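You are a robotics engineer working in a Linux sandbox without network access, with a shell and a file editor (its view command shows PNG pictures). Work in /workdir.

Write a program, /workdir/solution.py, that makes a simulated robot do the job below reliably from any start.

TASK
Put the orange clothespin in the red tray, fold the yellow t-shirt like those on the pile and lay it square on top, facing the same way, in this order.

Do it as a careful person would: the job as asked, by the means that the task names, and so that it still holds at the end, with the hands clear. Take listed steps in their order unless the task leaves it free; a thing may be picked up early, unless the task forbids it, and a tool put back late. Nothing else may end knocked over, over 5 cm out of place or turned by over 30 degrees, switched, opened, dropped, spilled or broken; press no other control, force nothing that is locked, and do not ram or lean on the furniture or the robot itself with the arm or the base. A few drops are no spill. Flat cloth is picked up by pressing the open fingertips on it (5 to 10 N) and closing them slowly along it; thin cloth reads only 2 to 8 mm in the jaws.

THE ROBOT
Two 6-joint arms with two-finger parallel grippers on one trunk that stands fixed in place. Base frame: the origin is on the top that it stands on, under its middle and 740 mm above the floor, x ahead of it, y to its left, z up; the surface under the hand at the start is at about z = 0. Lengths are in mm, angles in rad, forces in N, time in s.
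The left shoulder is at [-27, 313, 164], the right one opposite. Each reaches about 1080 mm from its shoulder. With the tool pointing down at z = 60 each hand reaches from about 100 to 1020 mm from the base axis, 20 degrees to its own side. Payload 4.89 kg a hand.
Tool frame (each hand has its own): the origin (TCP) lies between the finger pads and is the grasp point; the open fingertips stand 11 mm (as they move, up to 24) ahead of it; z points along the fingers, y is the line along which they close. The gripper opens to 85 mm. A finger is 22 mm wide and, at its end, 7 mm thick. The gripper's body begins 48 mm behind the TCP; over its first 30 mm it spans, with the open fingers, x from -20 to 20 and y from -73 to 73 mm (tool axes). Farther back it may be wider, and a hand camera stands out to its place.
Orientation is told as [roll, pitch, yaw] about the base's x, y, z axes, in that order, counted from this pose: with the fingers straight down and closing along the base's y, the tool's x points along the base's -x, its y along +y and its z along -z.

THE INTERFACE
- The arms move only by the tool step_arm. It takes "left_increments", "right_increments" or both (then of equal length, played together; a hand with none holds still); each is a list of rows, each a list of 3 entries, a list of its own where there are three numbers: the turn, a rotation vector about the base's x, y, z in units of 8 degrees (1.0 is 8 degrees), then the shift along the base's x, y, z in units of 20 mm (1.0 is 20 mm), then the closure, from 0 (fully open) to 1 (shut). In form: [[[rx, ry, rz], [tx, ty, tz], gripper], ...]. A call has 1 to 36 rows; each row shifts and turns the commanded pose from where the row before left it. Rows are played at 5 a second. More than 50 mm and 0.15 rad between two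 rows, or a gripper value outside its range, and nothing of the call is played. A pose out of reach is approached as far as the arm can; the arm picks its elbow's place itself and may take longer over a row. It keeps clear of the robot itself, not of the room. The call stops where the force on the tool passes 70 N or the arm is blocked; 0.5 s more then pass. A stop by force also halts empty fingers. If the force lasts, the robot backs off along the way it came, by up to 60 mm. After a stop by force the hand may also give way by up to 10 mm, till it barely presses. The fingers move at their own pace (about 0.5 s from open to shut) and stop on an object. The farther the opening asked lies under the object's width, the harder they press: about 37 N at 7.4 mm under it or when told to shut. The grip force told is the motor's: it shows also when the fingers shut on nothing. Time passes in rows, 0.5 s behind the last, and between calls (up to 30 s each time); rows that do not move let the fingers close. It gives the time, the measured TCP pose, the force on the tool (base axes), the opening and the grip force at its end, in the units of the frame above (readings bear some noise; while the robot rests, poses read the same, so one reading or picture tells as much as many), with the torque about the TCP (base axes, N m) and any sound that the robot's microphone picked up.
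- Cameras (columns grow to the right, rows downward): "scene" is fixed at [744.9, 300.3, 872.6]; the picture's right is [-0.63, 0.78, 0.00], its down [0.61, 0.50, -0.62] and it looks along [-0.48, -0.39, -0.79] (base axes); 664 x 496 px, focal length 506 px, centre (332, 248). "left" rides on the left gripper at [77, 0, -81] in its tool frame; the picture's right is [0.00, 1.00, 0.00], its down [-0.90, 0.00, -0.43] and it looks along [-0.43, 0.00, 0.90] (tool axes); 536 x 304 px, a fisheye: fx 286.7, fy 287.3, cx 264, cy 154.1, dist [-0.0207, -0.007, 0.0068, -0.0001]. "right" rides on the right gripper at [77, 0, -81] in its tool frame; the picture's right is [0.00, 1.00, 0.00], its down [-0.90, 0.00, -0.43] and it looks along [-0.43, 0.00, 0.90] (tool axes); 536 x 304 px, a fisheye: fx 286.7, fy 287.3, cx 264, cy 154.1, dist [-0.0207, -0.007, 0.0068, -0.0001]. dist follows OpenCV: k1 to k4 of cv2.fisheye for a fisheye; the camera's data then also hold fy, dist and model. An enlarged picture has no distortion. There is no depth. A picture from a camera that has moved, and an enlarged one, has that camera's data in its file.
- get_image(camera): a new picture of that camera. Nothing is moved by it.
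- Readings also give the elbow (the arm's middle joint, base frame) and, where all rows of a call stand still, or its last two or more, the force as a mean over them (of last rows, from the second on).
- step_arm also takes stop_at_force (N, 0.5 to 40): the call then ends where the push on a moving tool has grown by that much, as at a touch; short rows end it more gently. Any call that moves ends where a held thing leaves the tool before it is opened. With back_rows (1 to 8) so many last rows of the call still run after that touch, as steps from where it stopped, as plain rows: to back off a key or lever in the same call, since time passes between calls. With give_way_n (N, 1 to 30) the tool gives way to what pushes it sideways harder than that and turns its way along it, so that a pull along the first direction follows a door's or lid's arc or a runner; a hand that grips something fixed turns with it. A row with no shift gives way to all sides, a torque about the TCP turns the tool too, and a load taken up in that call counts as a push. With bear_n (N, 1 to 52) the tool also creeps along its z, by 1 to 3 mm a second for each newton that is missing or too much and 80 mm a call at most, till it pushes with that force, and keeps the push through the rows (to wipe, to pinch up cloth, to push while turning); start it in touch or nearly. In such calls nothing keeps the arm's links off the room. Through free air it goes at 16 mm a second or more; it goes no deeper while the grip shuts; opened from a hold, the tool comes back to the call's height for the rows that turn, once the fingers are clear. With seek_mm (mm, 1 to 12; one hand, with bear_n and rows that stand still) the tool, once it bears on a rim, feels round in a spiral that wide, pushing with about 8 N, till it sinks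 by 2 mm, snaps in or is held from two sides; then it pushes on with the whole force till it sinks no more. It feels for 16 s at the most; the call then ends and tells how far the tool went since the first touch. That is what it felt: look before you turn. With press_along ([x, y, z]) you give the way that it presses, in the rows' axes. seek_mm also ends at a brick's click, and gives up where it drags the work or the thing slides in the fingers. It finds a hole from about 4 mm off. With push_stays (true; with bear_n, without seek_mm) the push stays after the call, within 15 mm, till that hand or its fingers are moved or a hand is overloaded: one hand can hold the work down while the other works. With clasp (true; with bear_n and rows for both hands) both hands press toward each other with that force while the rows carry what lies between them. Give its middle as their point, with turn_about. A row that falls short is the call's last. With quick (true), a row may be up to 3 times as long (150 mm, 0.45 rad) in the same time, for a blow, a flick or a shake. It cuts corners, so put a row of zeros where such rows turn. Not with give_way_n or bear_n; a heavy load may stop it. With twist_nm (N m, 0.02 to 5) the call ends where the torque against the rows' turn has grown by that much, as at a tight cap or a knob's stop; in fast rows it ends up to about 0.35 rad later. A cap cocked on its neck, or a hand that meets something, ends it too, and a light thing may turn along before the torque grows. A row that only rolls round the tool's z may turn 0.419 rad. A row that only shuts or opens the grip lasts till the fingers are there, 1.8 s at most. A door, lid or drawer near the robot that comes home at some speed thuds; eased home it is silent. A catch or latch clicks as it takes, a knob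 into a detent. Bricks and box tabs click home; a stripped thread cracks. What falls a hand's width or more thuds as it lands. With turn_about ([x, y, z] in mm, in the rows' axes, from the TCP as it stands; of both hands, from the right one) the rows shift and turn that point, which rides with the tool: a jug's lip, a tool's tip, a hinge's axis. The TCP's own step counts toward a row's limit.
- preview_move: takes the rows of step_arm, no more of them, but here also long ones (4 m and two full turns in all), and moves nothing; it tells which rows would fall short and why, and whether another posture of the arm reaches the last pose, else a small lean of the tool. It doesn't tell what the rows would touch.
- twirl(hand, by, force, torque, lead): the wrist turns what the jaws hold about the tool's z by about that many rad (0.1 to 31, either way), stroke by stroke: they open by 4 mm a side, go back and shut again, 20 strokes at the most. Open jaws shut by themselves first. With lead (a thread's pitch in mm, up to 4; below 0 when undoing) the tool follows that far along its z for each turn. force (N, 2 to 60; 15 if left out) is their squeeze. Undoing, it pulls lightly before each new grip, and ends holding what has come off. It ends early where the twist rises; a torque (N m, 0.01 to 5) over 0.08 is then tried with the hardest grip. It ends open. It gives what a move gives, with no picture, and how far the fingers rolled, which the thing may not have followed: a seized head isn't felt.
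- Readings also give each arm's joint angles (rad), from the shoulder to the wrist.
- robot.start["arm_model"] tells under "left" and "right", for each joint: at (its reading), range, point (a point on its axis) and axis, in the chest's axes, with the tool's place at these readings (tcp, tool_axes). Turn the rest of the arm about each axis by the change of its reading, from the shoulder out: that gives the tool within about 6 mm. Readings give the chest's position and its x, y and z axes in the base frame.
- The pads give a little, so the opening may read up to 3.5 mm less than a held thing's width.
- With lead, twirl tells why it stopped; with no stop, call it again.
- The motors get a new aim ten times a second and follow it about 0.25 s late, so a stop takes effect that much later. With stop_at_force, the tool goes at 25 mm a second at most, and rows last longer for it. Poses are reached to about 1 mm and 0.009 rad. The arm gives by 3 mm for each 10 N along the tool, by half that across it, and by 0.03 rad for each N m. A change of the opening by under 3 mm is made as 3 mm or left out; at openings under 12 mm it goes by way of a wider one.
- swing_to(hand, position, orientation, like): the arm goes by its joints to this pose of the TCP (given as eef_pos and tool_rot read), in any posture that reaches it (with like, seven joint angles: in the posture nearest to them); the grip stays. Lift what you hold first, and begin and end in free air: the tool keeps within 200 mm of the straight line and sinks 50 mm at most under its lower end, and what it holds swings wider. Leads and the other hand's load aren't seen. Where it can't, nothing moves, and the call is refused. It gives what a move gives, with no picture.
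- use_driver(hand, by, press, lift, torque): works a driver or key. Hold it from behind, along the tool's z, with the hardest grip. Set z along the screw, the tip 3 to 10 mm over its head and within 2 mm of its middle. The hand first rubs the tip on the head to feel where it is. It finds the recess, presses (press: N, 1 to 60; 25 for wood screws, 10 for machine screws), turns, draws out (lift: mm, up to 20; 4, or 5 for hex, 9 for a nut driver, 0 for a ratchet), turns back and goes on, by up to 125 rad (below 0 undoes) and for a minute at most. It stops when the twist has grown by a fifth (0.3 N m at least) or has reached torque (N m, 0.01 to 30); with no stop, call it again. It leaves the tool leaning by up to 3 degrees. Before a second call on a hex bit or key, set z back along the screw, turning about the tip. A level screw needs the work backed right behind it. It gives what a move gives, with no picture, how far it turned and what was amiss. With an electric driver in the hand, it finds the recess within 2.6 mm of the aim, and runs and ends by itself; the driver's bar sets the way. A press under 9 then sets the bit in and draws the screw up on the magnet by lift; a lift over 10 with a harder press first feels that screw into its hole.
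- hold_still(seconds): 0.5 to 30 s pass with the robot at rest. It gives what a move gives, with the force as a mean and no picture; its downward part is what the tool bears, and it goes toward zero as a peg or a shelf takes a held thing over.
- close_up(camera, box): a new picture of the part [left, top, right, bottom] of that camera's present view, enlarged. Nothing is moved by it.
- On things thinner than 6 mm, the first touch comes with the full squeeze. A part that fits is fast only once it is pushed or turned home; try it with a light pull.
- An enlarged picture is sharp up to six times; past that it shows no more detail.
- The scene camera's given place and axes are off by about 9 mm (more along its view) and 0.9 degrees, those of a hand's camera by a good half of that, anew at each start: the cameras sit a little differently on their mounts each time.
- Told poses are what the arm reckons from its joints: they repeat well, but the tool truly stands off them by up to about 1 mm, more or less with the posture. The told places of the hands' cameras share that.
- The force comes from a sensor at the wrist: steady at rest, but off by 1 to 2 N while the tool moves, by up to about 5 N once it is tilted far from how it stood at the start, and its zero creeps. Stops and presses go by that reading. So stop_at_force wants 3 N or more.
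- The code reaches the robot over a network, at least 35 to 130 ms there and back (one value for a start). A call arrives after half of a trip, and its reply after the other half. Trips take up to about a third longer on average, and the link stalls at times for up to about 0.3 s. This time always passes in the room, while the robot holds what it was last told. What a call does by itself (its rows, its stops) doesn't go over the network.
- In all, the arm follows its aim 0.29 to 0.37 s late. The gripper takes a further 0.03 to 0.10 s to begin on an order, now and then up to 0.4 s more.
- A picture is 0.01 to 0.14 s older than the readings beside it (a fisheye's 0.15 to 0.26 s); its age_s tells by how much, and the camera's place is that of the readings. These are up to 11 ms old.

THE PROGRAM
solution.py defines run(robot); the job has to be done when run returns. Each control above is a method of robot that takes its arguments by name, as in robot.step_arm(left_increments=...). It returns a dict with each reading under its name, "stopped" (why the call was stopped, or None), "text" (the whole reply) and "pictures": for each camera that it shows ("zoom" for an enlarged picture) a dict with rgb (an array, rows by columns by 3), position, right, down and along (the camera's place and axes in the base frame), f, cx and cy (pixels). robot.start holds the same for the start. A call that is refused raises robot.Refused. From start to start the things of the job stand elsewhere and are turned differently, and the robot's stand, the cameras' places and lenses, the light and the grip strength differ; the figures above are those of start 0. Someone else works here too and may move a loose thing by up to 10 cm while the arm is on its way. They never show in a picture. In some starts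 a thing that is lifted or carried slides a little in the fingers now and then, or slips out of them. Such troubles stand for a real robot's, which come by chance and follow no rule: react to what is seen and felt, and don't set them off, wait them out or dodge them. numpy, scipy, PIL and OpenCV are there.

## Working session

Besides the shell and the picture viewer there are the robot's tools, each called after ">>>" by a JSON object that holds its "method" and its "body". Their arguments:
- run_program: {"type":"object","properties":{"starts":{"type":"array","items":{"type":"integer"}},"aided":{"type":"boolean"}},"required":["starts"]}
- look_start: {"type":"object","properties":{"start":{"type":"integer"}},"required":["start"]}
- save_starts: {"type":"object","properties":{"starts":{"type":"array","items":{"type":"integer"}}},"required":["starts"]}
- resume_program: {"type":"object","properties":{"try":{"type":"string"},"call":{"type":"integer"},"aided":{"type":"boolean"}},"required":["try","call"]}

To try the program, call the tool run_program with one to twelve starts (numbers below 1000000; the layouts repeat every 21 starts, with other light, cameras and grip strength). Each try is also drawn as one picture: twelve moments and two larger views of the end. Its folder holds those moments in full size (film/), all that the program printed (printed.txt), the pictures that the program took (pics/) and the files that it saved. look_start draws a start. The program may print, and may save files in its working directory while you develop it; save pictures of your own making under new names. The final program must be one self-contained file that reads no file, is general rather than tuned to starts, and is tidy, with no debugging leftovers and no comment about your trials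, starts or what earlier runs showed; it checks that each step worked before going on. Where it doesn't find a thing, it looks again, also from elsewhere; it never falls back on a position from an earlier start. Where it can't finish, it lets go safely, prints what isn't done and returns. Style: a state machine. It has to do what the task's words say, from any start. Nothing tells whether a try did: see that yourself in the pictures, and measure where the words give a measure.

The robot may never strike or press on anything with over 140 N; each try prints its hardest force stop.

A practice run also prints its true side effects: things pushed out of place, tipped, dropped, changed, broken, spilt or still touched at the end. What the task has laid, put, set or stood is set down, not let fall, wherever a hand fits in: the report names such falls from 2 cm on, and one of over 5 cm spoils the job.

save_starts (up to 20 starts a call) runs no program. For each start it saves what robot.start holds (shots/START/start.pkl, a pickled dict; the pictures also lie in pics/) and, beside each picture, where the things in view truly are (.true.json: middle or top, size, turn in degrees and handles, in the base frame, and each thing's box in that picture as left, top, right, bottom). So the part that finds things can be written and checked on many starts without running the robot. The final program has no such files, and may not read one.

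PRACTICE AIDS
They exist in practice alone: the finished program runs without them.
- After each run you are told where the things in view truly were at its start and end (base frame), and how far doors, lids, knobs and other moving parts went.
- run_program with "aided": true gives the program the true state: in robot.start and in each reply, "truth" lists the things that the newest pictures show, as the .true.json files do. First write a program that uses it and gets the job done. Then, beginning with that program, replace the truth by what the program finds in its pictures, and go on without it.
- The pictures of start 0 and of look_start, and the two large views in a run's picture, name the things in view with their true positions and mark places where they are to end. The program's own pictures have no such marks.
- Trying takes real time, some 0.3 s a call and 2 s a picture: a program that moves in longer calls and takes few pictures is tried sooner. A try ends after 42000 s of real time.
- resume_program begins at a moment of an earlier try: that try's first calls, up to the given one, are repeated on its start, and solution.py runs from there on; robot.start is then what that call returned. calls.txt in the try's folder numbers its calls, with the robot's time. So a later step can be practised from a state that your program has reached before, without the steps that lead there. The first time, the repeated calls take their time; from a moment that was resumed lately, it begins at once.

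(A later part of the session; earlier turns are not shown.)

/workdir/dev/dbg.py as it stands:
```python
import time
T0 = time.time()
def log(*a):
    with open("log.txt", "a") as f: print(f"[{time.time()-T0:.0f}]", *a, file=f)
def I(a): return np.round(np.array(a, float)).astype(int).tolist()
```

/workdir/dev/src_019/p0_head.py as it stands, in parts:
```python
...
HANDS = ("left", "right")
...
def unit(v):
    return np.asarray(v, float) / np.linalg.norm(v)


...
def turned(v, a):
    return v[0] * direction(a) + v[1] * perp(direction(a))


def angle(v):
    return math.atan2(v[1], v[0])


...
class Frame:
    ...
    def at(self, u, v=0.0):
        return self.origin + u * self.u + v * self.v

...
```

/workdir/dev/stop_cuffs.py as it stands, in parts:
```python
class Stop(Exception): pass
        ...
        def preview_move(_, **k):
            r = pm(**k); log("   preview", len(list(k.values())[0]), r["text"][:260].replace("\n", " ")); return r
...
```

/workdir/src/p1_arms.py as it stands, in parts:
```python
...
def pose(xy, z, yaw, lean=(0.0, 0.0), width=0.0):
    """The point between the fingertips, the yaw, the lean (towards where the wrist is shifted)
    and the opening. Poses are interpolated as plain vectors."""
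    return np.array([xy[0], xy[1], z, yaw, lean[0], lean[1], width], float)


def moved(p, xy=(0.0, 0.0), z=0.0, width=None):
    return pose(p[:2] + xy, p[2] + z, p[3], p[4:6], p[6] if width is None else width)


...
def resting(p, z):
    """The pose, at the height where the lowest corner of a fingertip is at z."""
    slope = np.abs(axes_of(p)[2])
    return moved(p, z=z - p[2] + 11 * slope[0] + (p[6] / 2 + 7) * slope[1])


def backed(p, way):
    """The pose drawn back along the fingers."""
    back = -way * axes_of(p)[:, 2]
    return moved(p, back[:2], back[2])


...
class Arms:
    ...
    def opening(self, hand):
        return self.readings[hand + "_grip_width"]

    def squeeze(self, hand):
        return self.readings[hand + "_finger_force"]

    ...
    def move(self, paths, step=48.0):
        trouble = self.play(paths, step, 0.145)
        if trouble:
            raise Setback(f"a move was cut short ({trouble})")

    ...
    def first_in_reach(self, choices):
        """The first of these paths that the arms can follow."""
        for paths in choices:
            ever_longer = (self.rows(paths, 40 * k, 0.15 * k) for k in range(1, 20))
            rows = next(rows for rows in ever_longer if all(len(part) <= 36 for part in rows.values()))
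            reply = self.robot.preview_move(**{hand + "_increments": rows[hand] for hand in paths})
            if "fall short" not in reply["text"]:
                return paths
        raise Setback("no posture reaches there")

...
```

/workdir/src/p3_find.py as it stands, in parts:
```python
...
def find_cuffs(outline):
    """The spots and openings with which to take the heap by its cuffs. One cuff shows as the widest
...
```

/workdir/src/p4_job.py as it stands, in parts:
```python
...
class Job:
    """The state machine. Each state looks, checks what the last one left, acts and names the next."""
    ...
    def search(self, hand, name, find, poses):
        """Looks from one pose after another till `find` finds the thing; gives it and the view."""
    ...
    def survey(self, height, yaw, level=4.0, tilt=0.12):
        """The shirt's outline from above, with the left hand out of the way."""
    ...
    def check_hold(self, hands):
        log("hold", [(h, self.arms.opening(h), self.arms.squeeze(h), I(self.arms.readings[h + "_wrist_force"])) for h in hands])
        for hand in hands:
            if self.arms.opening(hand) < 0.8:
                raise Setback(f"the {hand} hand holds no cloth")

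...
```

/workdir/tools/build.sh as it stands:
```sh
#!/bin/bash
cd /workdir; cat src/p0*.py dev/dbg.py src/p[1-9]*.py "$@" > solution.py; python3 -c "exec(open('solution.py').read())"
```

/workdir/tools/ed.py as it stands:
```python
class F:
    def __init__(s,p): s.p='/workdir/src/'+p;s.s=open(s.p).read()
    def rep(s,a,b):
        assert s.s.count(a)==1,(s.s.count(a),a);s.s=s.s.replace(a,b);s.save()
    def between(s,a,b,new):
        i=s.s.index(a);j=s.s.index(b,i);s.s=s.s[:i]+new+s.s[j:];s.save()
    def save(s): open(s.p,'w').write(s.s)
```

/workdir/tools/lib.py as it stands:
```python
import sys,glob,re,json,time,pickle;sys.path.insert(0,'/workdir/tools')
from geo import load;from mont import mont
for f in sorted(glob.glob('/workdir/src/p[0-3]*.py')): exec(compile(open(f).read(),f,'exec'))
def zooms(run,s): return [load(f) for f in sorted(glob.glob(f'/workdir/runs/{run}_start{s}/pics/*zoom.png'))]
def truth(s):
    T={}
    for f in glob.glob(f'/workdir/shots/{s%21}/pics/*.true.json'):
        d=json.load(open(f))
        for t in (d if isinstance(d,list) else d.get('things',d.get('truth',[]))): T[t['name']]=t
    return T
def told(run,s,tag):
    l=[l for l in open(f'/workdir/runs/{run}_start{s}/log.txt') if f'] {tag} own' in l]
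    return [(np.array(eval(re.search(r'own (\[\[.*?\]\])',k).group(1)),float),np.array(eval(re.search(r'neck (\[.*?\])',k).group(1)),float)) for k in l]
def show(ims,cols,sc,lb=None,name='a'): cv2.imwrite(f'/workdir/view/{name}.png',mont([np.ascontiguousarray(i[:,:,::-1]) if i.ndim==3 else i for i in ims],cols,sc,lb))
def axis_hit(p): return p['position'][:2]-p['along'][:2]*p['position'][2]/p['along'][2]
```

>>> {"method": "run_program", "body": {"starts": [101,105,109,111,100,110,104,103,106,107,119,122]}}

```text
start 101: the program ran to its end; ended at 229 s after 129 calls; force stops 0; side effects: none; picture: runs/022_start101/film.png
truly, at the start (base frame, mm): orange clothespin middle [301.0, 363.0, 8.0], turned -174.0 degrees; red tray inside top [339.0, 190.0, 15.0], turned 85.0 degrees; yellow t-shirt middle [502.0, -462.0, 28.0], its own corners (two of the hem, then the upper outer ends) [[437.0, -458.0, 2.0], [483.0, -537.0, 2.0], [519.0, -557.0, 1.0], [442.0, -391.0, 1.0]], the middle of its top edge [604.0, -461.0, 2.0], 20% lying open; canning lid middle [480.0, 680.0, 211.0], turned -10.0 degrees; canning lid middle [380.0, 680.0, 211.0], turned -10.0 degrees; empty can middle [565.0, 670.0, 161.0], turned 10.0 degrees; new apple sauce jar middle [480.0, 680.0, 157.0], turned -10.0 degrees; new plum jam jar middle [380.0, 680.0, 157.0], turned -10.0 degrees; empty can middle [640.0, 670.0, 161.0], turned -30.0 degrees; empty can middle [640.0, 755.0, 161.0], turned 50.0 degrees; jar sealer pump middle [235.0, 800.0, 256.0], slid to -0.0 (shut 0.0, open 40.0)
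truly, at the end (base frame, mm): orange clothespin middle [338.0, 191.0, 23.0], turned -144.0 degrees; red tray inside top [339.0, 190.0, 15.0], turned 85.0 degrees; yellow t-shirt middle [94.0, 187.0, 66.0], its own corners (two of the hem, then the upper outer ends) [[188.0, 284.0, 51.0], [158.0, 126.0, 57.0], [145.0, 194.0, 60.0], [155.0, 174.0, 65.0]], the middle of its top edge [211.0, 208.0, 54.0], 31% lying open; folded blue t-shirt middle [104.0, 183.0, 42.0], turned -88.0 degrees; folded green t-shirt middle [102.0, 187.0, 21.0], turned -91.0 degrees; laundry board middle [159.0, 187.0, 6.0], turned -89.0 degrees
truly, parts that move: jar sealer pump slides from 0 (shut) to 40 (open) mm: -0 at the start, -0 to -0 on the way, -0 at the end
Not done: lay it square on the pile

start 105: the program ran to its end; ended at 339 s after 191 calls; force stops 0; side effects: none; picture: runs/022_start105/film.png
truly, at the start (base frame, mm): orange clothespin middle [370.0, 253.0, 8.0], turned 159.0 degrees; red tray inside top [288.0, 155.0, 15.0], turned -90.0 degrees; yellow t-shirt middle [424.0, -478.0, 28.0], its own corners (two of the hem, then the upper outer ends) [[373.0, -437.0, 2.0], [365.0, -528.0, 2.0], [383.0, -566.0, 1.0], [416.0, -385.0, 1.0]], the middle of its top edge [508.0, -537.0, 2.0], 20% lying open; red tray middle [288.0, 155.0, 26.0], turned -90.0 degrees
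truly, at the end (base frame, mm): orange clothespin middle [288.0, 154.0, 23.0], turned 139.0 degrees; red tray inside top [288.0, 155.0, 15.0], turned -90.0 degrees; yellow t-shirt middle [462.0, -122.0, 4.0], its own corners (two of the hem, then the upper outer ends) [[460.0, 141.0, 14.0], [717.0, -38.0, 8.0], [571.0, -358.0, 8.0], [220.0, -52.0, 12.0]], the middle of its top edge [339.0, -280.0, 2.0], 94% lying open; empty can middle [565.0, 670.0, 161.0], turned 10.0 degrees; empty can middle [640.0, 670.0, 161.0], turned -30.0 degrees; red tray middle [288.0, 155.0, 26.0], turned -90.0 degrees; empty can middle [640.0, 755.0, 161.0], turned 50.0 degrees
spread: the right hand holds no cloth
lay_flat: the hem does not lie open
lay_flat: the hem does not lie open
check_flat: the t-shirt does not lie flat on its front
lay_flat: the hem does not lie open
spread: no posture reaches there
spread: no posture reaches there
spread: no posture reaches there
Not done: fold the t-shirt, lay it square on the pile

start 109: the program ran to its end; ended at 222 s after 140 calls; force stops 0; side effects: none; picture: runs/022_start109/film.png
truly, at the start (base frame, mm): orange clothespin middle [188.0, 341.0, 8.0], turned 80.0 degrees; red tray inside top [218.0, 191.0, 15.0], turned 100.0 degrees; yellow t-shirt middle [334.0, -436.0, 28.0], its own corners (two of the hem, then the upper outer ends) [[274.0, -409.0, 2.0], [289.0, -500.0, 2.0], [315.0, -531.0, 1.0], [303.0, -348.0, 1.0]], the middle of its top edge [429.0, -472.0, 2.0], 21% lying open; empty can middle [540.0, 670.0, 161.0], turned -30.0 degrees; empty can middle [465.0, 670.0, 161.0], turned 10.0 degrees; canning lid middle [380.0, 680.0, 211.0], turned -10.0 degrees; empty can middle [540.0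, 755.0, 161.0], turned 50.0 degrees; new apple sauce jar middle [380.0, 680.0, 157.0], turned -10.0 degrees; canning lid middle [280.0, 680.0, 211.0], turned -10.0 degrees; new plum jam jar middle [280.0, 680.0, 157.0], turned -10.0 degrees
truly, at the end (base frame, mm): orange clothespin middle [208.0, 201.0, 23.0], turned 50.0 degrees; red tray inside top [218.0, 191.0, 15.0], turned 100.0 degrees; yellow t-shirt middle [-9.0, 199.0, 66.0], its own corners (two of the hem, then the upper outer ends) [[90.0, 279.0, 54.0], [54.0, 116.0, 61.0], [36.0, 215.0, 70.0], [41.0, 180.0, 68.0]], the middle of its top edge [108.0, 210.0, 54.0], 29% lying open; folded blue t-shirt middle [5.0, 202.0, 42.0], turned -89.0 degrees; folded green t-shirt middle [3.0, 205.0, 21.0], turned -91.0 degrees; laundry board middle [60.0, 205.0, 6.0], turned -90.0 degrees; red tray middle [218.0, 191.0, 26.0], turned 100.0 degrees
truly, parts that move: fabric dyes drawer slides from 0 (shut) to 241 (open) mm: 0 at the start, 0 to 0 on the way, 0 at the end
Done.

start 111: the program ran to its end; ended at 95 s after 116 calls; force stops 0; side effects: none; picture: runs/022_start111/film.png
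truly, at the start (base frame, mm): orange clothespin middle [181.0, 339.0, 17.0], turned -129.0 degrees; red tray inside top [198.0, 221.0, 15.0], turned 27.0 degrees; yellow t-shirt middle [284.0, -415.0, 28.0], its own corners (two of the hem, then the upper outer ends) [[221.0, -398.0, 2.0], [250.0, -485.0, 2.0], [281.0, -512.0, 1.0], [239.0, -333.0, 1.0]], the middle of its top edge [384.0, -434.0, 2.0], 20% lying open; red tray middle [198.0, 221.0, 26.0], turned 27.0 degrees
truly, at the end (base frame, mm): orange clothespin middle [200.0, 222.0, 23.0], turned -102.0 degrees; red tray inside top [198.0, 221.0, 15.0], turned 27.0 degrees; yellow t-shirt middle [284.0, -415.0, 28.0], its own corners (two of the hem, then the upper outer ends) [[221.0, -398.0, 2.0], [250.0, -485.0, 2.0], [281.0, -512.0, 1.0], [239.0, -333.0, 1.0]], the middle of its top edge [384.0, -434.0, 2.0], 20% lying open; red tray middle [198.0, 221.0, 26.0], turned 27.0 degrees
spread: no posture reaches there
spread: no posture reaches there
spread: no posture reaches there
spread: no posture reaches there
spread: no posture reaches there
spread: no posture reaches there
spread: no posture reaches there
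Not done: fold the t-shirt, lay it square on the pile

start 100: the program ran to its end; ended at 232 s after 131 calls; force stops 0; side effects: none; picture: runs/022_start100/film.png
truly, at the start (base frame, mm): orange clothespin middle [276.0, 321.0, 15.0], turned 161.0 degrees; red tray inside top [283.0, 139.0, 15.0], turned -94.0 degrees; yellow t-shirt middle [480.0, -428.0, 28.0], its own corners (two of the hem, then the upper outer ends) [[427.0, -390.0, 2.0], [424.0, -481.0, 2.0], [444.0, -517.0, 1.0], [466.0, -335.0, 1.0]], the middle of its top edge [567.0, -481.0, 2.0], 20% lying open; red tray middle [283.0, 139.0, 26.0], turned -94.0 degrees
truly, at the end (base frame, mm): orange clothespin middle [286.0, 140.0, 23.0], turned 139.0 degrees; red tray inside top [283.0, 139.0, 15.0], turned -94.0 degrees; yellow t-shirt middle [89.0, 198.0, 66.0], its own corners (two of the hem, then the upper outer ends) [[190.0, 270.0, 54.0], [123.0, 100.0, 77.0], [131.0, 214.0, 62.0], [141.0, 161.0, 69.0]], the middle of its top edge [212.0, 204.0, 54.0], 31% lying open; folded blue t-shirt middle [104.0, 198.0, 42.0], turned -93.0 degrees; folded green t-shirt middle [102.0, 198.0, 21.0], turned -95.0 degrees; laundry board middle [159.0, 197.0, 6.0], turned -94.0 degrees; red tray middle [283.0, 139.0, 26.0], turned -94.0 degrees
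Done.

start 110: the program ran to its end; ended at 209 s after 127 calls; force stops 0; side effects: none; picture: runs/022_start110/film.png
truly, at the start (base frame, mm): orange clothespin middle [294.0, 262.0, 19.0], turned -108.0 degrees; red tray inside top [288.0, 155.0, 15.0], turned -90.0 degrees; yellow t-shirt middle [513.0, -473.0, 28.0], its own corners (two of the hem, then the upper outer ends) [[451.0, -452.0, 2.0], [475.0, -540.0, 2.0], [505.0, -569.0, 1.0], [473.0, -388.0, 1.0]], the middle of its top edge [612.0, -498.0, 2.0], 21% lying open; red tray middle [288.0, 155.0, 26.0], turned -90.0 degrees
truly, at the end (base frame, mm): orange clothespin middle [289.0, 155.0, 23.0], turned -140.0 degrees; red tray inside top [288.0, 155.0, 15.0], turned -90.0 degrees; yellow t-shirt middle [90.0, 199.0, 65.0], its own corners (two of the hem, then the upper outer ends) [[163.0, 285.0, 63.0], [128.0, 86.0, 37.0], [132.0, 215.0, 58.0], [150.0, 168.0, 61.0]], the middle of its top edge [217.0, 209.0, 54.0], 32% lying open; folded blue t-shirt middle [105.0, 202.0, 42.0], turned -89.0 degrees; folded green t-shirt middle [103.0, 205.0, 21.0], turned -91.0 degrees; laundry board middle [160.0, 205.0, 6.0], turned -90.0 degrees; red tray middle [288.0, 155.0, 26.0], turned -90.0 degrees
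Not done: fold the t-shirt

start 104: the program ran to its end; ended at 237 s after 132 calls; force stops 0; side effects: none; picture: runs/022_start104/film.png
truly, at the start (base frame, mm): orange clothespin middle [270.0, 338.0, 16.0], turned 43.0 degrees; red tray inside top [328.0, 223.0, 15.0], turned 81.0 degrees; yellow t-shirt middle [448.0, -484.0, 28.0], its own corners (two of the hem, then the upper outer ends) [[383.0, -490.0, 2.0], [441.0, -561.0, 2.0], [479.0, -575.0, 1.0], [377.0, -423.0, 1.0]], the middle of its top edge [549.0, -467.0, 2.0], 20% lying open; red tray middle [328.0, 223.0, 26.0], turned 81.0 degrees
truly, at the end (base frame, mm): orange clothespin middle [324.0, 223.0, 22.0], turned -46.0 degrees; red tray inside top [328.0, 223.0, 15.0], turned 81.0 degrees; yellow t-shirt middle [80.0, 210.0, 65.0], its own corners (two of the hem, then the upper outer ends) [[182.0, 296.0, 58.0], [148.0, 140.0, 63.0], [127.0, 229.0, 58.0], [146.0, 188.0, 63.0]], the middle of its top edge [200.0, 219.0, 54.0], 31% lying open; folded blue t-shirt middle [98.0, 210.0, 42.0], turned -88.0 degrees; folded green t-shirt middle [97.0, 214.0, 21.0], turned -90.0 degrees; laundry board middle [153.0, 214.0, 6.0], turned -89.0 degrees
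Done.

start 103: the program ran to its end; ended at 218 s after 125 calls; force stops 0; side effects: none; picture: runs/022_start103/film.png
truly, at the start (base frame, mm): orange clothespin middle [340.0, 323.0, 8.0], turned -137.0 degrees; red tray inside top [263.0, 141.0, 15.0], turned -98.0 degrees; yellow t-shirt middle [458.0, -550.0, 28.0], its own corners (two of the hem, then the upper outer ends) [[400.0, -520.0, 2.0], [410.0, -611.0, 2.0], [435.0, -644.0, 1.0], [432.0, -460.0, 1.0]], the middle of its top edge [552.0, -590.0, 2.0], 21% lying open; red tray middle [263.0, 141.0, 26.0], turned -98.0 degrees
truly, at the end (base frame, mm): orange clothespin middle [263.0, 141.0, 23.0], turned -147.0 degrees; red tray inside top [263.0, 141.0, 15.0], turned -98.0 degrees; yellow t-shirt middle [72.0, 212.0, 66.0], its own corners (two of the hem, then the upper outer ends) [[160.0, 271.0, 54.0], [119.0, 115.0, 61.0], [123.0, 217.0, 59.0], [130.0, 180.0, 67.0]], the middle of its top edge [196.0, 209.0, 54.0], 31% lying open; folded blue t-shirt middle [87.0, 212.0, 42.0], turned -96.0 degrees; folded green t-shirt middle [86.0, 210.0, 21.0], turned -99.0 degrees; laundry board middle [142.0, 208.0, 6.0], turned -98.0 degrees; red tray middle [263.0, 141.0, 26.0], turned -98.0 degrees
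Done.

start 106: the program ran to its end; ended at 226 s after 127 calls; force stops 0; side effects: none; picture: runs/022_start106/film.png
truly, at the start (base frame, mm): orange clothespin middle [332.0, 258.0, 19.0], turned -35.0 degrees; red tray inside top [286.0, 151.0, 15.0], turned -89.0 degrees; yellow t-shirt middle [506.0, -483.0, 28.0], its own corners (two of the hem, then the upper outer ends) [[441.0, -474.0, 2.0], [481.0, -557.0, 2.0], [515.0, -579.0, 1.0], [451.0, -408.0, 1.0]], the middle of its top edge [607.0, -490.0, 2.0], 21% lying open; red tray middle [286.0, 151.0, 26.0], turned -89.0 degrees
truly, at the end (base frame, mm): orange clothespin middle [284.0, 150.0, 23.0], turned -38.0 degrees; red tray inside top [286.0, 151.0, 15.0], turned -89.0 degrees; yellow t-shirt middle [85.0, 194.0, 67.0], its own corners (two of the hem, then the upper outer ends) [[170.0, 278.0, 55.0], [137.0, 111.0, 54.0], [127.0, 216.0, 63.0], [150.0, 176.0, 58.0]], the middle of its top edge [205.0, 190.0, 54.0], 31% lying open; folded blue t-shirt middle [102.0, 195.0, 42.0], turned -88.0 degrees; folded green t-shirt middle [100.0, 199.0, 21.0], turned -90.0 degrees; laundry board middle [157.0, 199.0, 6.0], turned -89.0 degrees; red tray middle [286.0, 151.0, 26.0], turned -89.0 degrees
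Done.

start 107: the program ran to its end; ended at 208 s after 126 calls; force stops 0; side effects: none; picture: runs/022_start107/film.png
truly, at the start (base frame, mm): orange clothespin middle [293.0, 303.0, 19.0], turned -105.0 degrees; red tray inside top [263.0, 149.0, 15.0], turned -96.0 degrees; yellow t-shirt middle [445.0, -511.0, 28.0], its own corners (two of the hem, then the upper outer ends) [[391.0, -473.0, 2.0], [389.0, -565.0, 2.0], [409.0, -601.0, 1.0], [431.0, -419.0, 1.0]], the middle of its top edge [532.0, -563.0, 2.0], 21% lying open
truly, at the end (base frame, mm): orange clothespin middle [262.0, 148.0, 23.0], turned -147.0 degrees; red tray inside top [263.0, 149.0, 15.0], turned -96.0 degrees; yellow t-shirt middle [69.0, 215.0, 64.0], its own corners (two of the hem, then the upper outer ends) [[160.0, 322.0, 13.0], [127.0, 139.0, 67.0], [109.0, 233.0, 59.0], [108.0, 178.0, 67.0]], the middle of its top edge [194.0, 204.0, 54.0], 32% lying open; folded blue t-shirt middle [86.0, 216.0, 42.0], turned -95.0 degrees; folded green t-shirt middle [84.0, 215.0, 21.0], turned -98.0 degrees; laundry board middle [141.0, 213.0, 6.0], turned -96.0 degrees; red tray middle [263.0, 149.0, 26.0], turned -96.0 degrees
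truly, parts that move: jar sealer head slides from 0 (shut) to 36 (open) mm: 0.2 at the start, 0.2 to 0.2 on the way, 0.2 at the end
Done.

start 119: the program ran to its end; ended at 477 s after 226 calls; force stops 0; side effects: none; picture: runs/022_start119/film.png
truly, at the start (base frame, mm): orange clothespin middle [317.0, 343.0, 7.0], turned -173.0 degrees; red tray inside top [315.0, 192.0, 15.0], turned 2.0 degrees; yellow t-shirt middle [438.0, -468.0, 28.0], its own corners (two of the hem, then the upper outer ends) [[374.0, -454.0, 2.0], [408.0, -540.0, 2.0], [440.0, -565.0, 1.0], [389.0, -389.0, 1.0]], the middle of its top edge [539.0, -483.0, 2.0], 20% lying open; canning lid middle [480.0, 680.0, 211.0], turned -10.0 degrees; canning lid middle [380.0, 680.0, 211.0], turned -10.0 degrees; new apple sauce jar middle [480.0, 680.0, 157.0], turned -10.0 degrees; new plum jam jar middle [380.0, 680.0, 157.0], turned -10.0 degrees; empty can middle [565.0, 670.0, 161.0], turned 10.0 degrees; empty can middle [640.0, 670.0, 161.0], turned -30.0 degrees; empty can middle [640.0, 755.0, 161.0], turned 50.0 degrees; jar sealer middle [165.0, 780.0, 230.0], turned 0.0 degrees; red tray middle [315.0, 192.0, 26.0], turned 2.0 degrees
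truly, at the end (base frame, mm): orange clothespin middle [316.0, 191.0, 22.0], turned -136.0 degrees; red tray inside top [315.0, 192.0, 15.0], turned 2.0 degrees; yellow t-shirt middle [437.0, -88.0, 8.0], its own corners (two of the hem, then the upper outer ends) [[558.0, 99.0, 7.0], [617.0, 54.0, 19.0], [351.0, -143.0, 45.0], [332.0, -172.0, 12.0]], the middle of its top edge [313.0, -244.0, 2.0], 55% lying open; red tray middle [315.0, 192.0, 26.0], turned 2.0 degrees; laundry board middle [158.0, 223.0, 6.0], turned -94.0 degrees; folded blue t-shirt middle [103.0, 224.0, 42.0], turned -93.0 degrees; roller parts board middle [635.0, 175.0, -248.0], turned -90.0 degrees; folded green t-shirt middle [101.0, 224.0, 21.0], turned -95.0 degrees
spread: the right hand holds no cloth
lay_flat: the hem does not lie open
lay_flat: the hem does not lie open
lay_flat: the hem does not lie open
lay_flat: the hem does not lie open
spread: the t-shirt is not where it was
Not done: fold the t-shirt, lay it square on the pile

start 122: the program ran to its end; ended at 222 s after 131 calls; force stops 0; side effects: none; picture: runs/022_start122/film.png
truly, at the start (base frame, mm): orange clothespin middle [301.0, 363.0, 8.0], turned -174.0 degrees; red tray inside top [339.0, 190.0, 15.0], turned 85.0 degrees; yellow t-shirt middle [502.0, -462.0, 28.0], its own corners (two of the hem, then the upper outer ends) [[437.0, -458.0, 2.0], [483.0, -537.0, 2.0], [519.0, -557.0, 1.0], [442.0, -391.0, 1.0]], the middle of its top edge [604.0, -461.0, 2.0], 20% lying open; red tray middle [339.0, 190.0, 26.0], turned 85.0 degrees
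truly, at the end (base frame, mm): orange clothespin middle [339.0, 192.0, 23.0], turned -144.0 degrees; red tray inside top [339.0, 190.0, 15.0], turned 85.0 degrees; yellow t-shirt middle [91.0, 184.0, 67.0], its own corners (two of the hem, then the upper outer ends) [[179.0, 267.0, 62.0], [164.0, 132.0, 59.0], [131.0, 205.0, 58.0], [147.0, 154.0, 69.0]], the middle of its top edge [213.0, 207.0, 54.0], 30% lying open; folded blue t-shirt middle [104.0, 183.0, 42.0], turned -88.0 degrees; folded green t-shirt middle [102.0, 187.0, 21.0], turned -91.0 degrees; laundry board middle [159.0, 187.0, 6.0], turned -89.0 degrees
Done.
```

```bash
cd /workdir; for s in 101 105 109 100 110 104 103 106 107 119 122; do echo "$s: $(grep -E "hold |half|firmed|SETBACK" runs/022_start$s/log.txt | sed -E "s/^\[[0-9]+\] //; s/hold //; s/, \[[^]]*\]//g; s/'left', /L/g; s/'right', /R/g; s/[][(),']//g; s/stopped in row ([0-9]+).*/stop\1/; s/([0-9]\.[0-9])[0-9]+/\1/g; s/([LR][0-9.]+) ([0-9]+)\.[0-9]/\1:\2/g" | head -17 | tr '\n' '|')"; done; for s in 101 109 100 110 104 103 106 107 122; do echo $s $(grep -E "flat|strip|package|on pile|leans" runs/022_start$s/log.txt | sed -E "s/^\[[0-9]+\] //; s/array//g" | tr '\n' '|'); done; cat tools/tops.py
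```

```text
101: L2.8:18|R2.8:38|L2.8:18 R2.8:38|L2.8:19 R2.8:38|half 221.0 stop32|L2.8:18 R2.8:38|L2.8:38 R2.8:13|firmed right|R2.4:39|L2.4:39 R2.4:39|L3.1:38 R3.1:13|firmed right|R3.5:3|L3.1:38 R4.5:33|L2.1:36 R2.1:38|L8.0:24 R8.0:27|L7.7:22 R7.3:23|
105: L3.1:11|firmed left|L3.6:4|R4.0:3|firmed right|R4.0:3|L3.6:3 R4.0:2|L3.6:3 R0.0:21|SETBACK spread the right hand holds no cloth|L5.2:5|firmed left|L5.2:5|R5.7:4|firmed right|R5.7:4|L4.8:4 R5.2:4|L4.4:3 R5.2:3|
109: L2.7:36|R1.7:9|firmed right|R1.4:36|L2.7:36 R1.4:36|L2.7:37 R1.4:36|half 227.1 stop32|L2.7:36 R1.4:36|L2.7:15 R2.7:24|L2.7:15 R2.7:24|L2.7:33 R2.4:37|L2.7:36 R2.7:36|L2.4:36 R1.7:32|L8.2:26 R8.2:23|L7.5:24 R6.8:18|L7.5:23 R6.8:19|
100: L3.2:17|R4.4:7|firmed right|R4.4:7|L2.8:16 R4.4:7|L2.8:16 R4.4:7|half 220.1 stop31|L2.8:17 R4.0:7|L2.4:44 R2.8:18|L2.4:44 R2.8:19|L2.8:44 R2.8:40|L2.8:27 R4.4:4|firmed right|R4.4:5|L1.6:44 R2.0:32|L7.6:27 R8.4:28|L7.2:26 R7.6:25|
110: L2.8:23|R3.2:23|L2.8:23 R3.2:23|L2.8:23 R3.2:24|half 217.5 stop31|L2.8:24 R3.2:23|L3.2:9 R3.2:6|firmed Lright|L2.8:19 R2.8:23|L2.4:19 R2.8:23|L3.2:23 R2.8:23|L3.2:23 R3.6:19|L2.0:12 R2.0:14|firmed Lright|L1.6:23 R2.0:23|L8.0:22 R8.4:20|L7.2:20 R7.2:18|
104: L2.9:34|R3.6:9|firmed right|R4.0:5|L2.9:34 R4.0:5|L2.9:34 R4.0:5|half 220.3 stop32|L2.9:34 R4.0:5|L2.9:14 R3.2:12|firmed Lright|L2.5:35 R3.6:4|L2.5:34 R3.6:3|L2.5:24 R3.2:33|L3.2:9 R2.9:34|firmed left|L3.2:5|L2.2:25 R1.4:29|
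103: L2.9:34|R2.9:33|L2.9:33 R2.9:34|L2.9:33 R2.9:33|half 220.8 stop32|L2.9:33 R2.9:33|L2.5:10 R3.2:13|firmed Lright|L2.5:34 R4.0:4|L2.1:33 R3.6:3|L2.5:29 R2.9:27|L2.5:33 R3.6:33|L2.1:30 R2.1:24|L8.4:33 R7.2:22|L8.0:32 R6.8:21|L8.0:31 R6.5:20|
106: L2.9:15|R4.0:4|firmed right|R4.0:5|L2.9:15 R4.0:3|L2.9:15 R4.0:4|half 222.0 stop32|L2.9:15 R4.0:4|L2.9:14 R2.9:17|firmed left|L2.4:41|L2.4:41 R2.9:16|L2.4:27 R2.9:37|L2.9:42 R3.3:41|L1.5:38 R1.5:39|L7.9:26 R7.3:23|L7.3:23 R6.8:21|
107: L3.2:20|R2.9:29|L3.2:20 R2.9:29|L3.2:20 R2.9:29|half 218.9 stop31|L3.2:20 R2.9:30|L3.2:10 R2.9:29|firmed left|L2.9:29|L2.3:30 R2.9:29|L2.9:27 R2.9:27|L3.2:25 R4.1:25|L2.0:24 R2.0:23|L8.1:27 R8.1:29|L7.2:24 R7.2:26|L7.2:25 R6.7:25|
119: L3.6:17|R3.2:13|firmed right|R3.6:5|L3.2:17 R3.6:4|L3.2:16 R0.0:33|SETBACK spread the right hand holds no cloth|L3.6:9|firmed left|L2.9:41|R8.0:21|L2.9:40 R7.6:20|L2.9:41 R7.6:19|half 110.2 stop12|L2.9:40 R7.2:18|L3.6:13|firmed left|
122: L3.6:16|R4.0:4|firmed right|R2.9:25|L3.1:16 R2.9:26|L3.1:16 R2.9:25|half 226.0 stop33|L3.1:16 R2.9:25|L3.1:11 R3.1:9|firmed Lright|L3.1:25 R4.0:3|L2.9:25 R4.0:3|L3.1:20 R2.4:19|L2.4:25 R3.6:25|L2.4:16 R1.9:18|L8.4:25 R8.8:13|firmed right|
101 flat [346, -291] 53 435|strip [231, -4] [450, 185]|package [226, 190]|leans [([-0.45, -0.3 ]), ([ 0.25, -0. ])]|on pile [2, 5] 6.4 [231, 201] [-108, -99] [122, 118]|
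109 flat [329, -264] 63 434|strip [229, -1] [444, 182]|package [223, 183]|leans [([-0.45, -0.3 ]), ([ 0.45, -0. ])]|on pile [4, -2] -2.6 [235, 198] [-116, -107] [120, 100]|
100 flat [360, -294] 55 431|strip [227, -3] [444, 177]|package [227, 187]|leans [([-0.45, -0.3 ]), ([0.25, 0. ])]|on pile [0, -2] 2.5 [232, 194] [-114, -107] [116, 101]|
110 flat [343, -297] 55 435|strip [231, -1] [451, 177]|package [233, 188]|leans [([-0.45, -0.3 ]), ([0.25, 0. ])]|on pile [2, -2] 2.9 [234, 207] [-113, -120] [121, 106]|
104 flat [339, -285] 54 432|strip [231, -3] [447, 185]|package [226, 188]|leans [([-0.45, -0.3 ]), ([ 0.25, -0. ])]|on pile [-6, 1] 0.7 [234, 198] [-122, -102] [111, 105]|
103 flat [337, -306] 56 433|strip [233, -3] [451, 182]|package [233, 183]|leans [([-0.45, -0.3 ]), ([0.25, 0. ])]|on pile [1, -3] 3.0 [231, 198] [-112, -115] [119, 104]|
106 flat [346, -296] 55 435|strip [229, -3] [452, 182]|package [232, 187]|leans [([-0.45, -0.3 ]), ([0.25, 0. ])]|on pile [-3, 0] 1.4 [232, 199] [-118, -104] [112, 105]|
107 flat [328, -285] 54 436|strip [230, 0] [449, 181]|package [226, 191]|leans [([-0.45, -0.3 ]), ([ 0.25, -0. ])]|on pile [3, -2] -0.9 [234, 198] [-115, -105] [119, 99]|
122 flat [354, -297] 55 433|strip [231, -5] [451, 180]|package [232, 183]|leans [([-0.45, -0.3 ]), ([ 0.25, -0. ])]|on pile [3, 4] 2.8 [229, 191] [-110, -93] [119, 106]|
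exec(open('/workdir/tools/lib.py').read())
def mounts(d):
    L=open(d+'/log.txt').read();o={}
    for h in HANDS:
        m=re.findall(rf'mount {h} (\[.*?\]) \d+ \[(.*?)\]',L)[-1];o[h]=(np.array(eval(m[0])),np.array(m[1].split(),float))
    return o
if __name__=='__main__':
  ims=[];lb=[]
  for d in sorted(sum([glob.glob(f'/workdir/runs/{r}_start*') for r in sys.argv[1:]],[])):
    L=open(d+'/log.txt').read()
    if 'on pile' not in L: continue
    m=re.search(r'pile (\S+) (\[.*?\]) (\S+) (\[.*?\])',L);pile=Box(np.array(eval(m.group(2)),float),direction(math.radians(float(m.group(3)))),229,189)
    p=load(sorted(glob.glob(d+'/pics/*zoom.png'))[-1]);v=View(p,*mounts(d)['left']);pl=v.plan(62,pile.origin,160,1.0)
    im=pl.rgb.copy();c=((pile.corners()-pl.grid[0,0])[:,::-1]).round().astype(np.int32);cv2.polylines(im,[c],True,(255,0,255),1)
    ims.append(im[::-1,::-1]);lb.append(d.split('/')[-1].replace('_start',' '));print(lb[-1],re.findall(r'package.*|on pile.*',L)[-2:])
  show(ims,4,1,lb)
```

```bash
cd /workdir; cat > /tmp/c1.py <<'E'
import re,sys
for s in sys.argv[1:]:
    C=[l.split() for l in open(f'/workdir/runs/022_start{s}/calls.txt') if l[0].isdigit()]
    out=[];prev=0
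    for c in C:
        t=float(c[1]);n=c[3]
        out.append({'step_arm':f'{t-prev:.1f}','close_up':'c','preview_move':'p'}.get(n,n));prev=t
    print(s,' '.join(out[48:]).replace('p p p','P'))
E
python3 /tmp/c1.py 101 105 104 103 122 110; rm -f view/a.png; python3 tools/tops.py 022 >/dev/null
```

```text
101 8.6 1.1 1.5 c 8.5 1.2 2.7 7.0 3.7 1.7 2.8 1.5 c 2.8 c c 2.9 2.7 1.3 3.5 3.4 4.4 1.5 2.7 1.6 c 2.0 1.5 c 2.7 c c 3.4 1.4 5.9 3.3 1.5 2.3 1.5 c 2.8 c c 3.4 2.8 1.5 2.7 1.5 c 1.9 1.6 c 2.7 c c 3.1 3.3 1.5 3.5 1.9 c 2.0 3.1 1.5 c 2.6 c c 3.3 2.5 p 3.3 3.5 1.5 2.2 1.9 c 3.1 2.5 c 1.0
105 c 2.6 1.4 c p 3.6 1.5 c 8.3 1.9 5.8 1.0 1.5 c 12.5 0.8 5.9 1.0 2.8 6.9 2.5 5.8 1.1 5.7 2.6 1.4 c 1.9 c 2.0 c p 4.1 1.4 c 8.3 1.7 5.8 1.1 1.4 c 8.0 0.9 5.8 1.0 2.7 2.6 3.9 1.8 2.7 1.4 c 2.0 1.4 c p 2.8 1.5 c 3.9 1.0 1.5 c 8.1 2.8 1.0 1.1 2.4 2.7 3.9 1.6 2.7 1.4 c 1.9 1.5 c p 3.8 1.5 c 7.9 1.8 5.8 1.1 1.4 c 3.8 1.0 2.4 3.5 3.7 1.6 2.7 1.4 c 2.6 c c 2.9 3.4 1.1 3.4 3.1 4.2 1.5 2.6 1.5 c 1.8 1.4 c 2.4 1.5 c P P 0.8 1.7 1.4 c P P 0.9 1.6 1.5 c P P 0.8 0.9
104 c 3.6 3.3 2.1 c 12.6 2.3 5.9 1.1 2.9 6.9 3.7 1.7 2.7 1.5 c 2.7 c c 2.9 2.4 5.9 3.8 3.3 4.4 1.5 2.7 1.5 c 2.0 1.5 c 2.5 c c 3.3 2.7 1.5 2.3 1.5 c 2.7 c c 3.3 2.0 5.9 2.7 1.5 2.5 1.5 c 1.9 1.5 c 2.7 c c 3.1 3.3 1.5 3.5 1.9 c 2.0 3.1 1.5 c 2.6 c c 3.3 2.5 p 3.5 3.5 1.5 2.1 1.9 c 3.3 2.5 c 1.0
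103 1.6 c 4.2 1.1 2.9 6.9 3.8 1.7 2.7 1.5 c 2.7 c c 2.9 2.5 5.9 3.6 3.3 4.4 1.5 2.8 1.5 c 1.9 1.5 c 2.5 c c 3.3 2.7 1.5 2.3 1.6 c 2.7 c c 3.3 2.7 1.5 2.6 1.5 c 1.9 1.5 c 2.7 c c 3.2 3.3 1.6 3.6 1.9 c 2.0 3.1 1.6 c 2.7 c c 3.4 2.5 p 3.7 3.3 1.5 2.2 1.7 c 3.0 2.4 c 1.1
122 3.8 1.1 1.4 c 8.2 1.3 1.3 1.1 2.9 7.1 3.7 1.7 2.6 1.5 c 2.7 c c 2.9 2.7 5.8 3.5 3.3 4.7 1.4 2.7 1.5 c 1.9 1.5 c 2.5 c c 3.3 2.7 1.5 2.3 1.5 c 2.7 c c 3.3 2.7 1.4 2.5 1.5 c 1.9 1.5 c 2.7 c c 3.0 3.3 1.5 3.5 1.9 c 2.1 3.1 1.4 c 2.6 c c 3.3 2.3 1.3 2.5 p 3.3 3.5 1.4 2.1 1.9 c 3.0 2.4 c 1.0
110 1.4 c 4.0 1.1 2.7 6.7 3.9 1.7 2.6 1.5 c 2.7 c c 2.9 2.6 1.9 3.7 3.3 4.3 1.4 2.7 1.5 c 1.9 1.5 c 2.4 c c 3.3 2.7 1.4 2.3 1.5 c 2.7 c c 3.3 2.6 2.4 2.4 2.4 c 1.9 1.5 c 2.6 c c 3.1 2.3 1.3 3.3 1.5 3.4 1.9 c 1.9 3.1 1.5 c 2.5 c c 3.3 2.4 p 3.3 3.2 1.5 2.1 1.7 c 3.1 2.4 c 1.0
```

View /workdir/view/a.png

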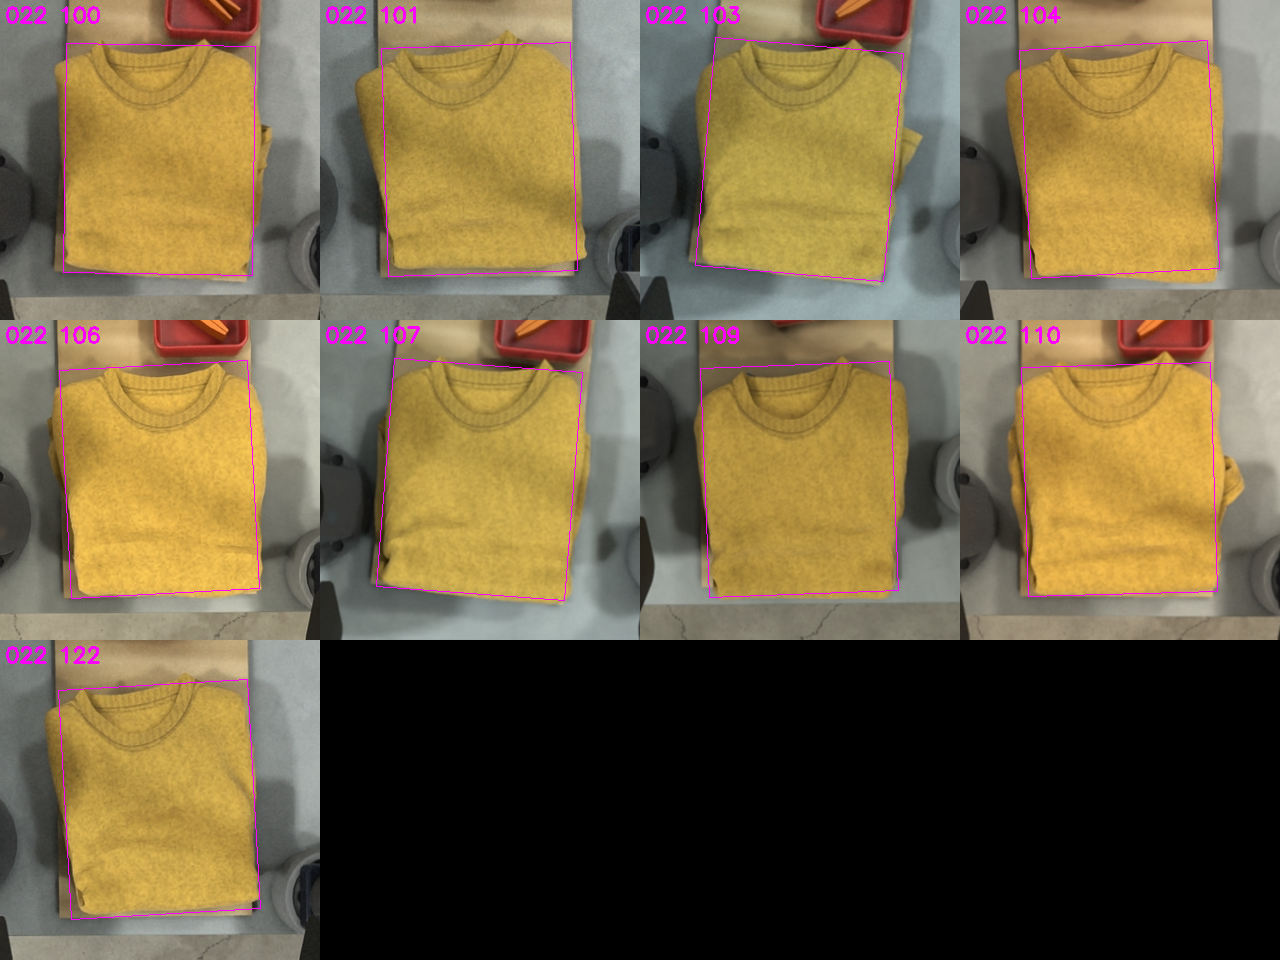

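```bash
cd /workdir; sed -n 52,70p runs/022_start105/calls.txt; cat > dev/r9.py <<'E'


def run(robot):
    def g(*ws, hand="right", **kw):
        t0 = g.t
        r = robot.step_arm(**{hand + "_increments": [[[0, 0, 0], [0, 0, 0], 1 - w / 85] for w in ws]}, **kw); g.t = r["t"]
        log(hand, ws, kw, round(r["t"] - t0, 1), [(r[h + "_grip_width"], r[h + "_finger_force"]) for h in HANDS], r["text"].split("chest axes")[-1][52:400].replace("\n", " / "), "||", r["text"].split("t: ")[0][:300])
    g.t = robot.start["t"]
    log([(robot.start[h + "_grip_width"], robot.start[h + "_finger_force"]) for h in HANDS], robot.start["text"])
    g(3.5); g(0)
    g(7); g(0)
    g(5, hand="left"); g(0, hand="left")
    g(3.5); g(0)
    g(12); g(0)
    g(7, 0)
    g(8, hand="left"); g(0, hand="left")
    g(5); g(0)
E
tools/build.sh dev/r9.py
```

```text
52 71.9 s close_up
53 72.1 s preview_move
54 75.7 s step_arm
55 77.2 s step_arm
56 77.2 s close_up
57 85.5 s step_arm
58 87.4 s step_arm
59 93.2 s step_arm
60 94.2 s step_arm
61 95.7 s step_arm
62 95.7 s close_up
63 108.2 s step_arm
64 109.0 s step_arm
65 114.9 s step_arm
66 115.9 s step_arm
67 118.7 s step_arm
68 125.6 s step_arm
69 128.1 s step_arm
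70 133.9 s step_arm
```

>>> {"method": "resume_program", "body": {"try": "022_start105", "call": 63}}

```text
start 105: the program ran to its end; ended at 135 s after 15 calls; force stops 0; side effects: wj tee is still touched; picture: runs/023_start105/film.png
truly, at the start (base frame, mm): orange clothespin middle [370.0, 253.0, 8.0], turned 159.0 degrees; red tray inside top [288.0, 155.0, 15.0], turned -90.0 degrees; yellow t-shirt middle [424.0, -478.0, 28.0], its own corners (two of the hem, then the upper outer ends) [[373.0, -437.0, 2.0], [365.0, -528.0, 2.0], [383.0, -566.0, 1.0], [416.0, -385.0, 1.0]], the middle of its top edge [508.0, -537.0, 2.0], 20% lying open; red tray middle [288.0, 155.0, 26.0], turned -90.0 degrees
truly, at the end (base frame, mm): orange clothespin middle [288.0, 154.0, 23.0], turned 139.0 degrees; red tray inside top [288.0, 155.0, 15.0], turned -90.0 degrees; yellow t-shirt middle [421.0, -479.0, 27.0], its own corners (two of the hem, then the upper outer ends) [[373.0, -436.0, 2.0], [363.0, -528.0, 2.0], [388.0, -558.0, 7.0], [410.0, -384.0, 1.0]], the middle of its top edge [508.0, -537.0, 2.0], 19% lying open
```

```bash
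cd /workdir; cat runs/023_start105/log.txt | cut -c1-700
```

```text
[729] [(3.6, 2.9), (4.0, 3.9)] t: 108.2
left_eef_pos: [380.5, -375.2, 37.5]
left_tool_rot: [0.004, -0.351, -1.52]
left_wrist_force: [1.0, 0.3, 0.0]
left_torque: [-0.02, 0.14, -0.06]
left_grip_width: 3.6
left_finger_force: 2.9
left_joint angles: [0.981, 0.895, 0.0, 1.197, 2.398, 1.396, -0.511]
left_elbow: [238.7, 140.9, 430.0]
right_eef_pos: [389.8, -583.2, 25.9]
right_tool_rot: [-0.002, 0.194, -1.52]
right_wrist_force: [0.1, 0.7, 3.3]
right_torque: [-0.05, 0.03, -0.01]
right_grip_width: 4.0
right_finger_force: 3.9
right_joint angles: [-0.911, 0.07, 0.0, 2.409, 2.318, 1.461, 0.6]
right_elbow: [84.2, -438.9, 588.0]
right joints allow a turn about the tool's z of: [2.443, -3.665]
chest position: [-0.0, -0.0, 164.3]
chest axes: [[1.0, 0.0, 0.0], [0.0, 1.0, -0.0001], [0.0, 0.0001, 1.0]]
[751] right (3.5,) {} 0.8 [(3.6, 3.7), (4.0, 3.7)] 1, 1.0]] || 
[916] right (0,) {} 5.7 [(3.6, 3.7), (4.0, 3.4)] 1, 1.0]] || 
[955] right (7,) {} 1.4 [(3.6, 4.1), (6.1, 0.1)] 1, 1.0]] || 
[986] right (0,) {} 1.0 [(3.6, 3.3), (2.7, 25.8)] 1, 1.0]] || 
[1005] left (5,) {} 0.9 [(6.1, 1.1), (2.7, 25.8)] 1, 1.0]] || 
[1030] left (0,) {} 1.0 [(2.7, 26.4), (2.7, 25.8)] 1, 1.0]] || 
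[1071] right (3.5,) {} 1.5 [(2.7, 25.3), (3.1, 18.5)] 1, 1.0]] || 
[1111] right (0,) {} 1.4 [(2.7, 25.1), (2.7, 26.1)] 1, 1.0]] || 
[1143] right (12,) {} 1.2 [(2.7, 25.7), (11.1, 0.1)] , 0.0001, 1.0]] || 
[1300] right (0,) {} 5.7 [(2.7, 25.7), (3.6, 7.2)] 1, 1.0]] || 
[1337] right (7, 0) {} 1.2 [(2.7, 26.2), (2.7, 25.9)] 1, 1.0]] || 
[1368] left (8,) {} 1.2 [(8.0, 0.4), (2.7, 25.5)] 1, 1.0]] || 
[1396] left (0,) {} 1.1 [(2.7, 17.5), (2.7, 26.3)] 1, 1.0]] || 
[1435] right (5,) {} 1.6 [(2.7, 17.3), (6.1, 0.1)] ] || 
[1458] right (0,) {} 1.0 [(2.7, 18.3), (2.7, 19.0)] 1, 1.0]] || 
```

```bash
cd /workdir; grep -n -B3 -m3 preview runs/022_start111/calls.txt | tail -3; sed -n 44,62p runs/022_start111/calls.txt; grep -E "mount|edge" runs/022_start111/log.txt; cat > /tmp/e4.py <<'E'
exec(open('/workdir/tools/ed.py').read())
f=F('p4_job.py')
f.between('        slack = [hand','    def check_hold','''        for _ in range(2):
            slack = [hand for hand in grips if arms.squeeze(hand) < 15]
            if slack:
                arms.move({hand: [moved(arms.at[hand], width=w) for w in (max(6.5, arms.opening(hand) + 1), 0, 0)]
                           for hand in slack})
                log("firmed", slack)
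                self.check_hold(slack)

''')
E
python3 /tmp/e4.py; cat > dev/r10.py <<'E'


def run(robot):
    job = Job(robot); arms = job.arms
    job.table_edge = 638; job.shirt_at = np.array([290., -420])
    job.mount["right"] = np.array(MOUNT)
    job.grey["right"] = np.array(GREY)
    outline, _ = job.survey(450, 0, 8, 0)
    ends = find_cuffs(outline); log(ends)
    spots = dict(zip(HANDS, [e[0] for e in ends]))
    across = unit(spots["left"] - spots["right"])
    def pv(tag, paths):
        ever_longer = (arms.rows(paths, 40 * k, 0.15 * k) for k in range(1, 20))
        rows = next(rows for rows in ever_longer if all(len(part) <= 36 for part in rows.values()))
        t = robot.preview_move(**{hand + "_increments": rows[hand] for hand in paths})["text"]
        log(tag, len(rows["left"]), t[:330].replace("\n", " / ") if "fall short" in t else "OK")
    for lean in (0.35, 0.5, 0.2):
      for twist in (0, -0.35, 0.35):
        ac = turned(across, twist)
        for parked in ((540, -220, 400), (540, -100, 500), (650, -150, 300)):
            g = resting(pose(spots["left"], 0, angle(ac) - math.pi, lean * ac, 38), -1.5); hov = backed(g, 110)
            pk = pose(parked[:2], parked[2], 0, width=62)
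            pv((lean, twist, parked), {"left": [pose((420, 100), 300, -1.2, width=62), moved(hov, (60, 120), 80), hov, g], "right": [pk] * 4})
E
python3 - <<'E'
import re
L=open('/workdir/runs/022_start111/log.txt').read();m=re.search(r'mount right (\[.*?\]) \d+ \[(.*?)\]',L)
s=open('/workdir/dev/r10.py').read().replace('MOUNT',m.group(1)).replace('GREY',str(list(map(float,m.group(2).split()))));open('/workdir/dev/r10.py','w').write(s)
E
tools/build.sh dev/r10.py
```

```text
26:26 32.9 s preview_move
27:27 33.0 s preview_move
28:28 33.1 s preview_move
44 56.0 s step_arm
45 56.1 s close_up
46 58.7 s step_arm
47 60.3 s step_arm
48 60.4 s close_up
49 60.6 s preview_move
50 60.8 s preview_move
51 60.9 s preview_move
52 61.0 s preview_move
53 61.1 s preview_move
54 61.3 s preview_move
55 62.3 s step_arm
56 64.0 s step_arm
57 65.6 s step_arm
58 65.7 s close_up
59 65.9 s preview_move
60 66.1 s preview_move
61 66.2 s preview_move
62 66.3 s preview_move
[38] mount left [2.2103, -0.2386, 2.5262, -0.0057, 0.0024, -0.0073] 114 [0.   0.04]
[40] mount right [0.7737, 3.7199, 2.2568, 0.0033, -0.0016, -0.0072] 591 [-0.01  0.01]
[54] edge 637.7442737718875 pile 43.0 [-6, 190] 11.2 [220, 181]
```

>>> {"method": "resume_program", "body": {"try": "022_start111", "call": 48}}

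```text
start 111: the program ran to its end; ended at 67 s after 30 calls; force stops 0; side effects: none; picture: runs/024_start111/film.png
truly, at the start (base frame, mm): orange clothespin middle [181.0, 339.0, 17.0], turned -129.0 degrees; red tray inside top [198.0, 221.0, 15.0], turned 27.0 degrees; yellow t-shirt middle [284.0, -415.0, 28.0], its own corners (two of the hem, then the upper outer ends) [[221.0, -398.0, 2.0], [250.0, -485.0, 2.0], [281.0, -512.0, 1.0], [239.0, -333.0, 1.0]], the middle of its top edge [384.0, -434.0, 2.0], 20% lying open; red tray middle [198.0, 221.0, 26.0], turned 27.0 degrees
truly, at the end (base frame, mm): orange clothespin middle [200.0, 222.0, 23.0], turned -102.0 degrees; red tray inside top [198.0, 221.0, 15.0], turned 27.0 degrees; yellow t-shirt middle [284.0, -415.0, 28.0], its own corners (two of the hem, then the upper outer ends) [[221.0, -398.0, 2.0], [250.0, -485.0, 2.0], [281.0, -512.0, 1.0], [239.0, -333.0, 1.0]], the middle of its top edge [384.0, -434.0, 2.0], 20% lying open; red tray middle [198.0, 221.0, 26.0], turned 27.0 degrees
```

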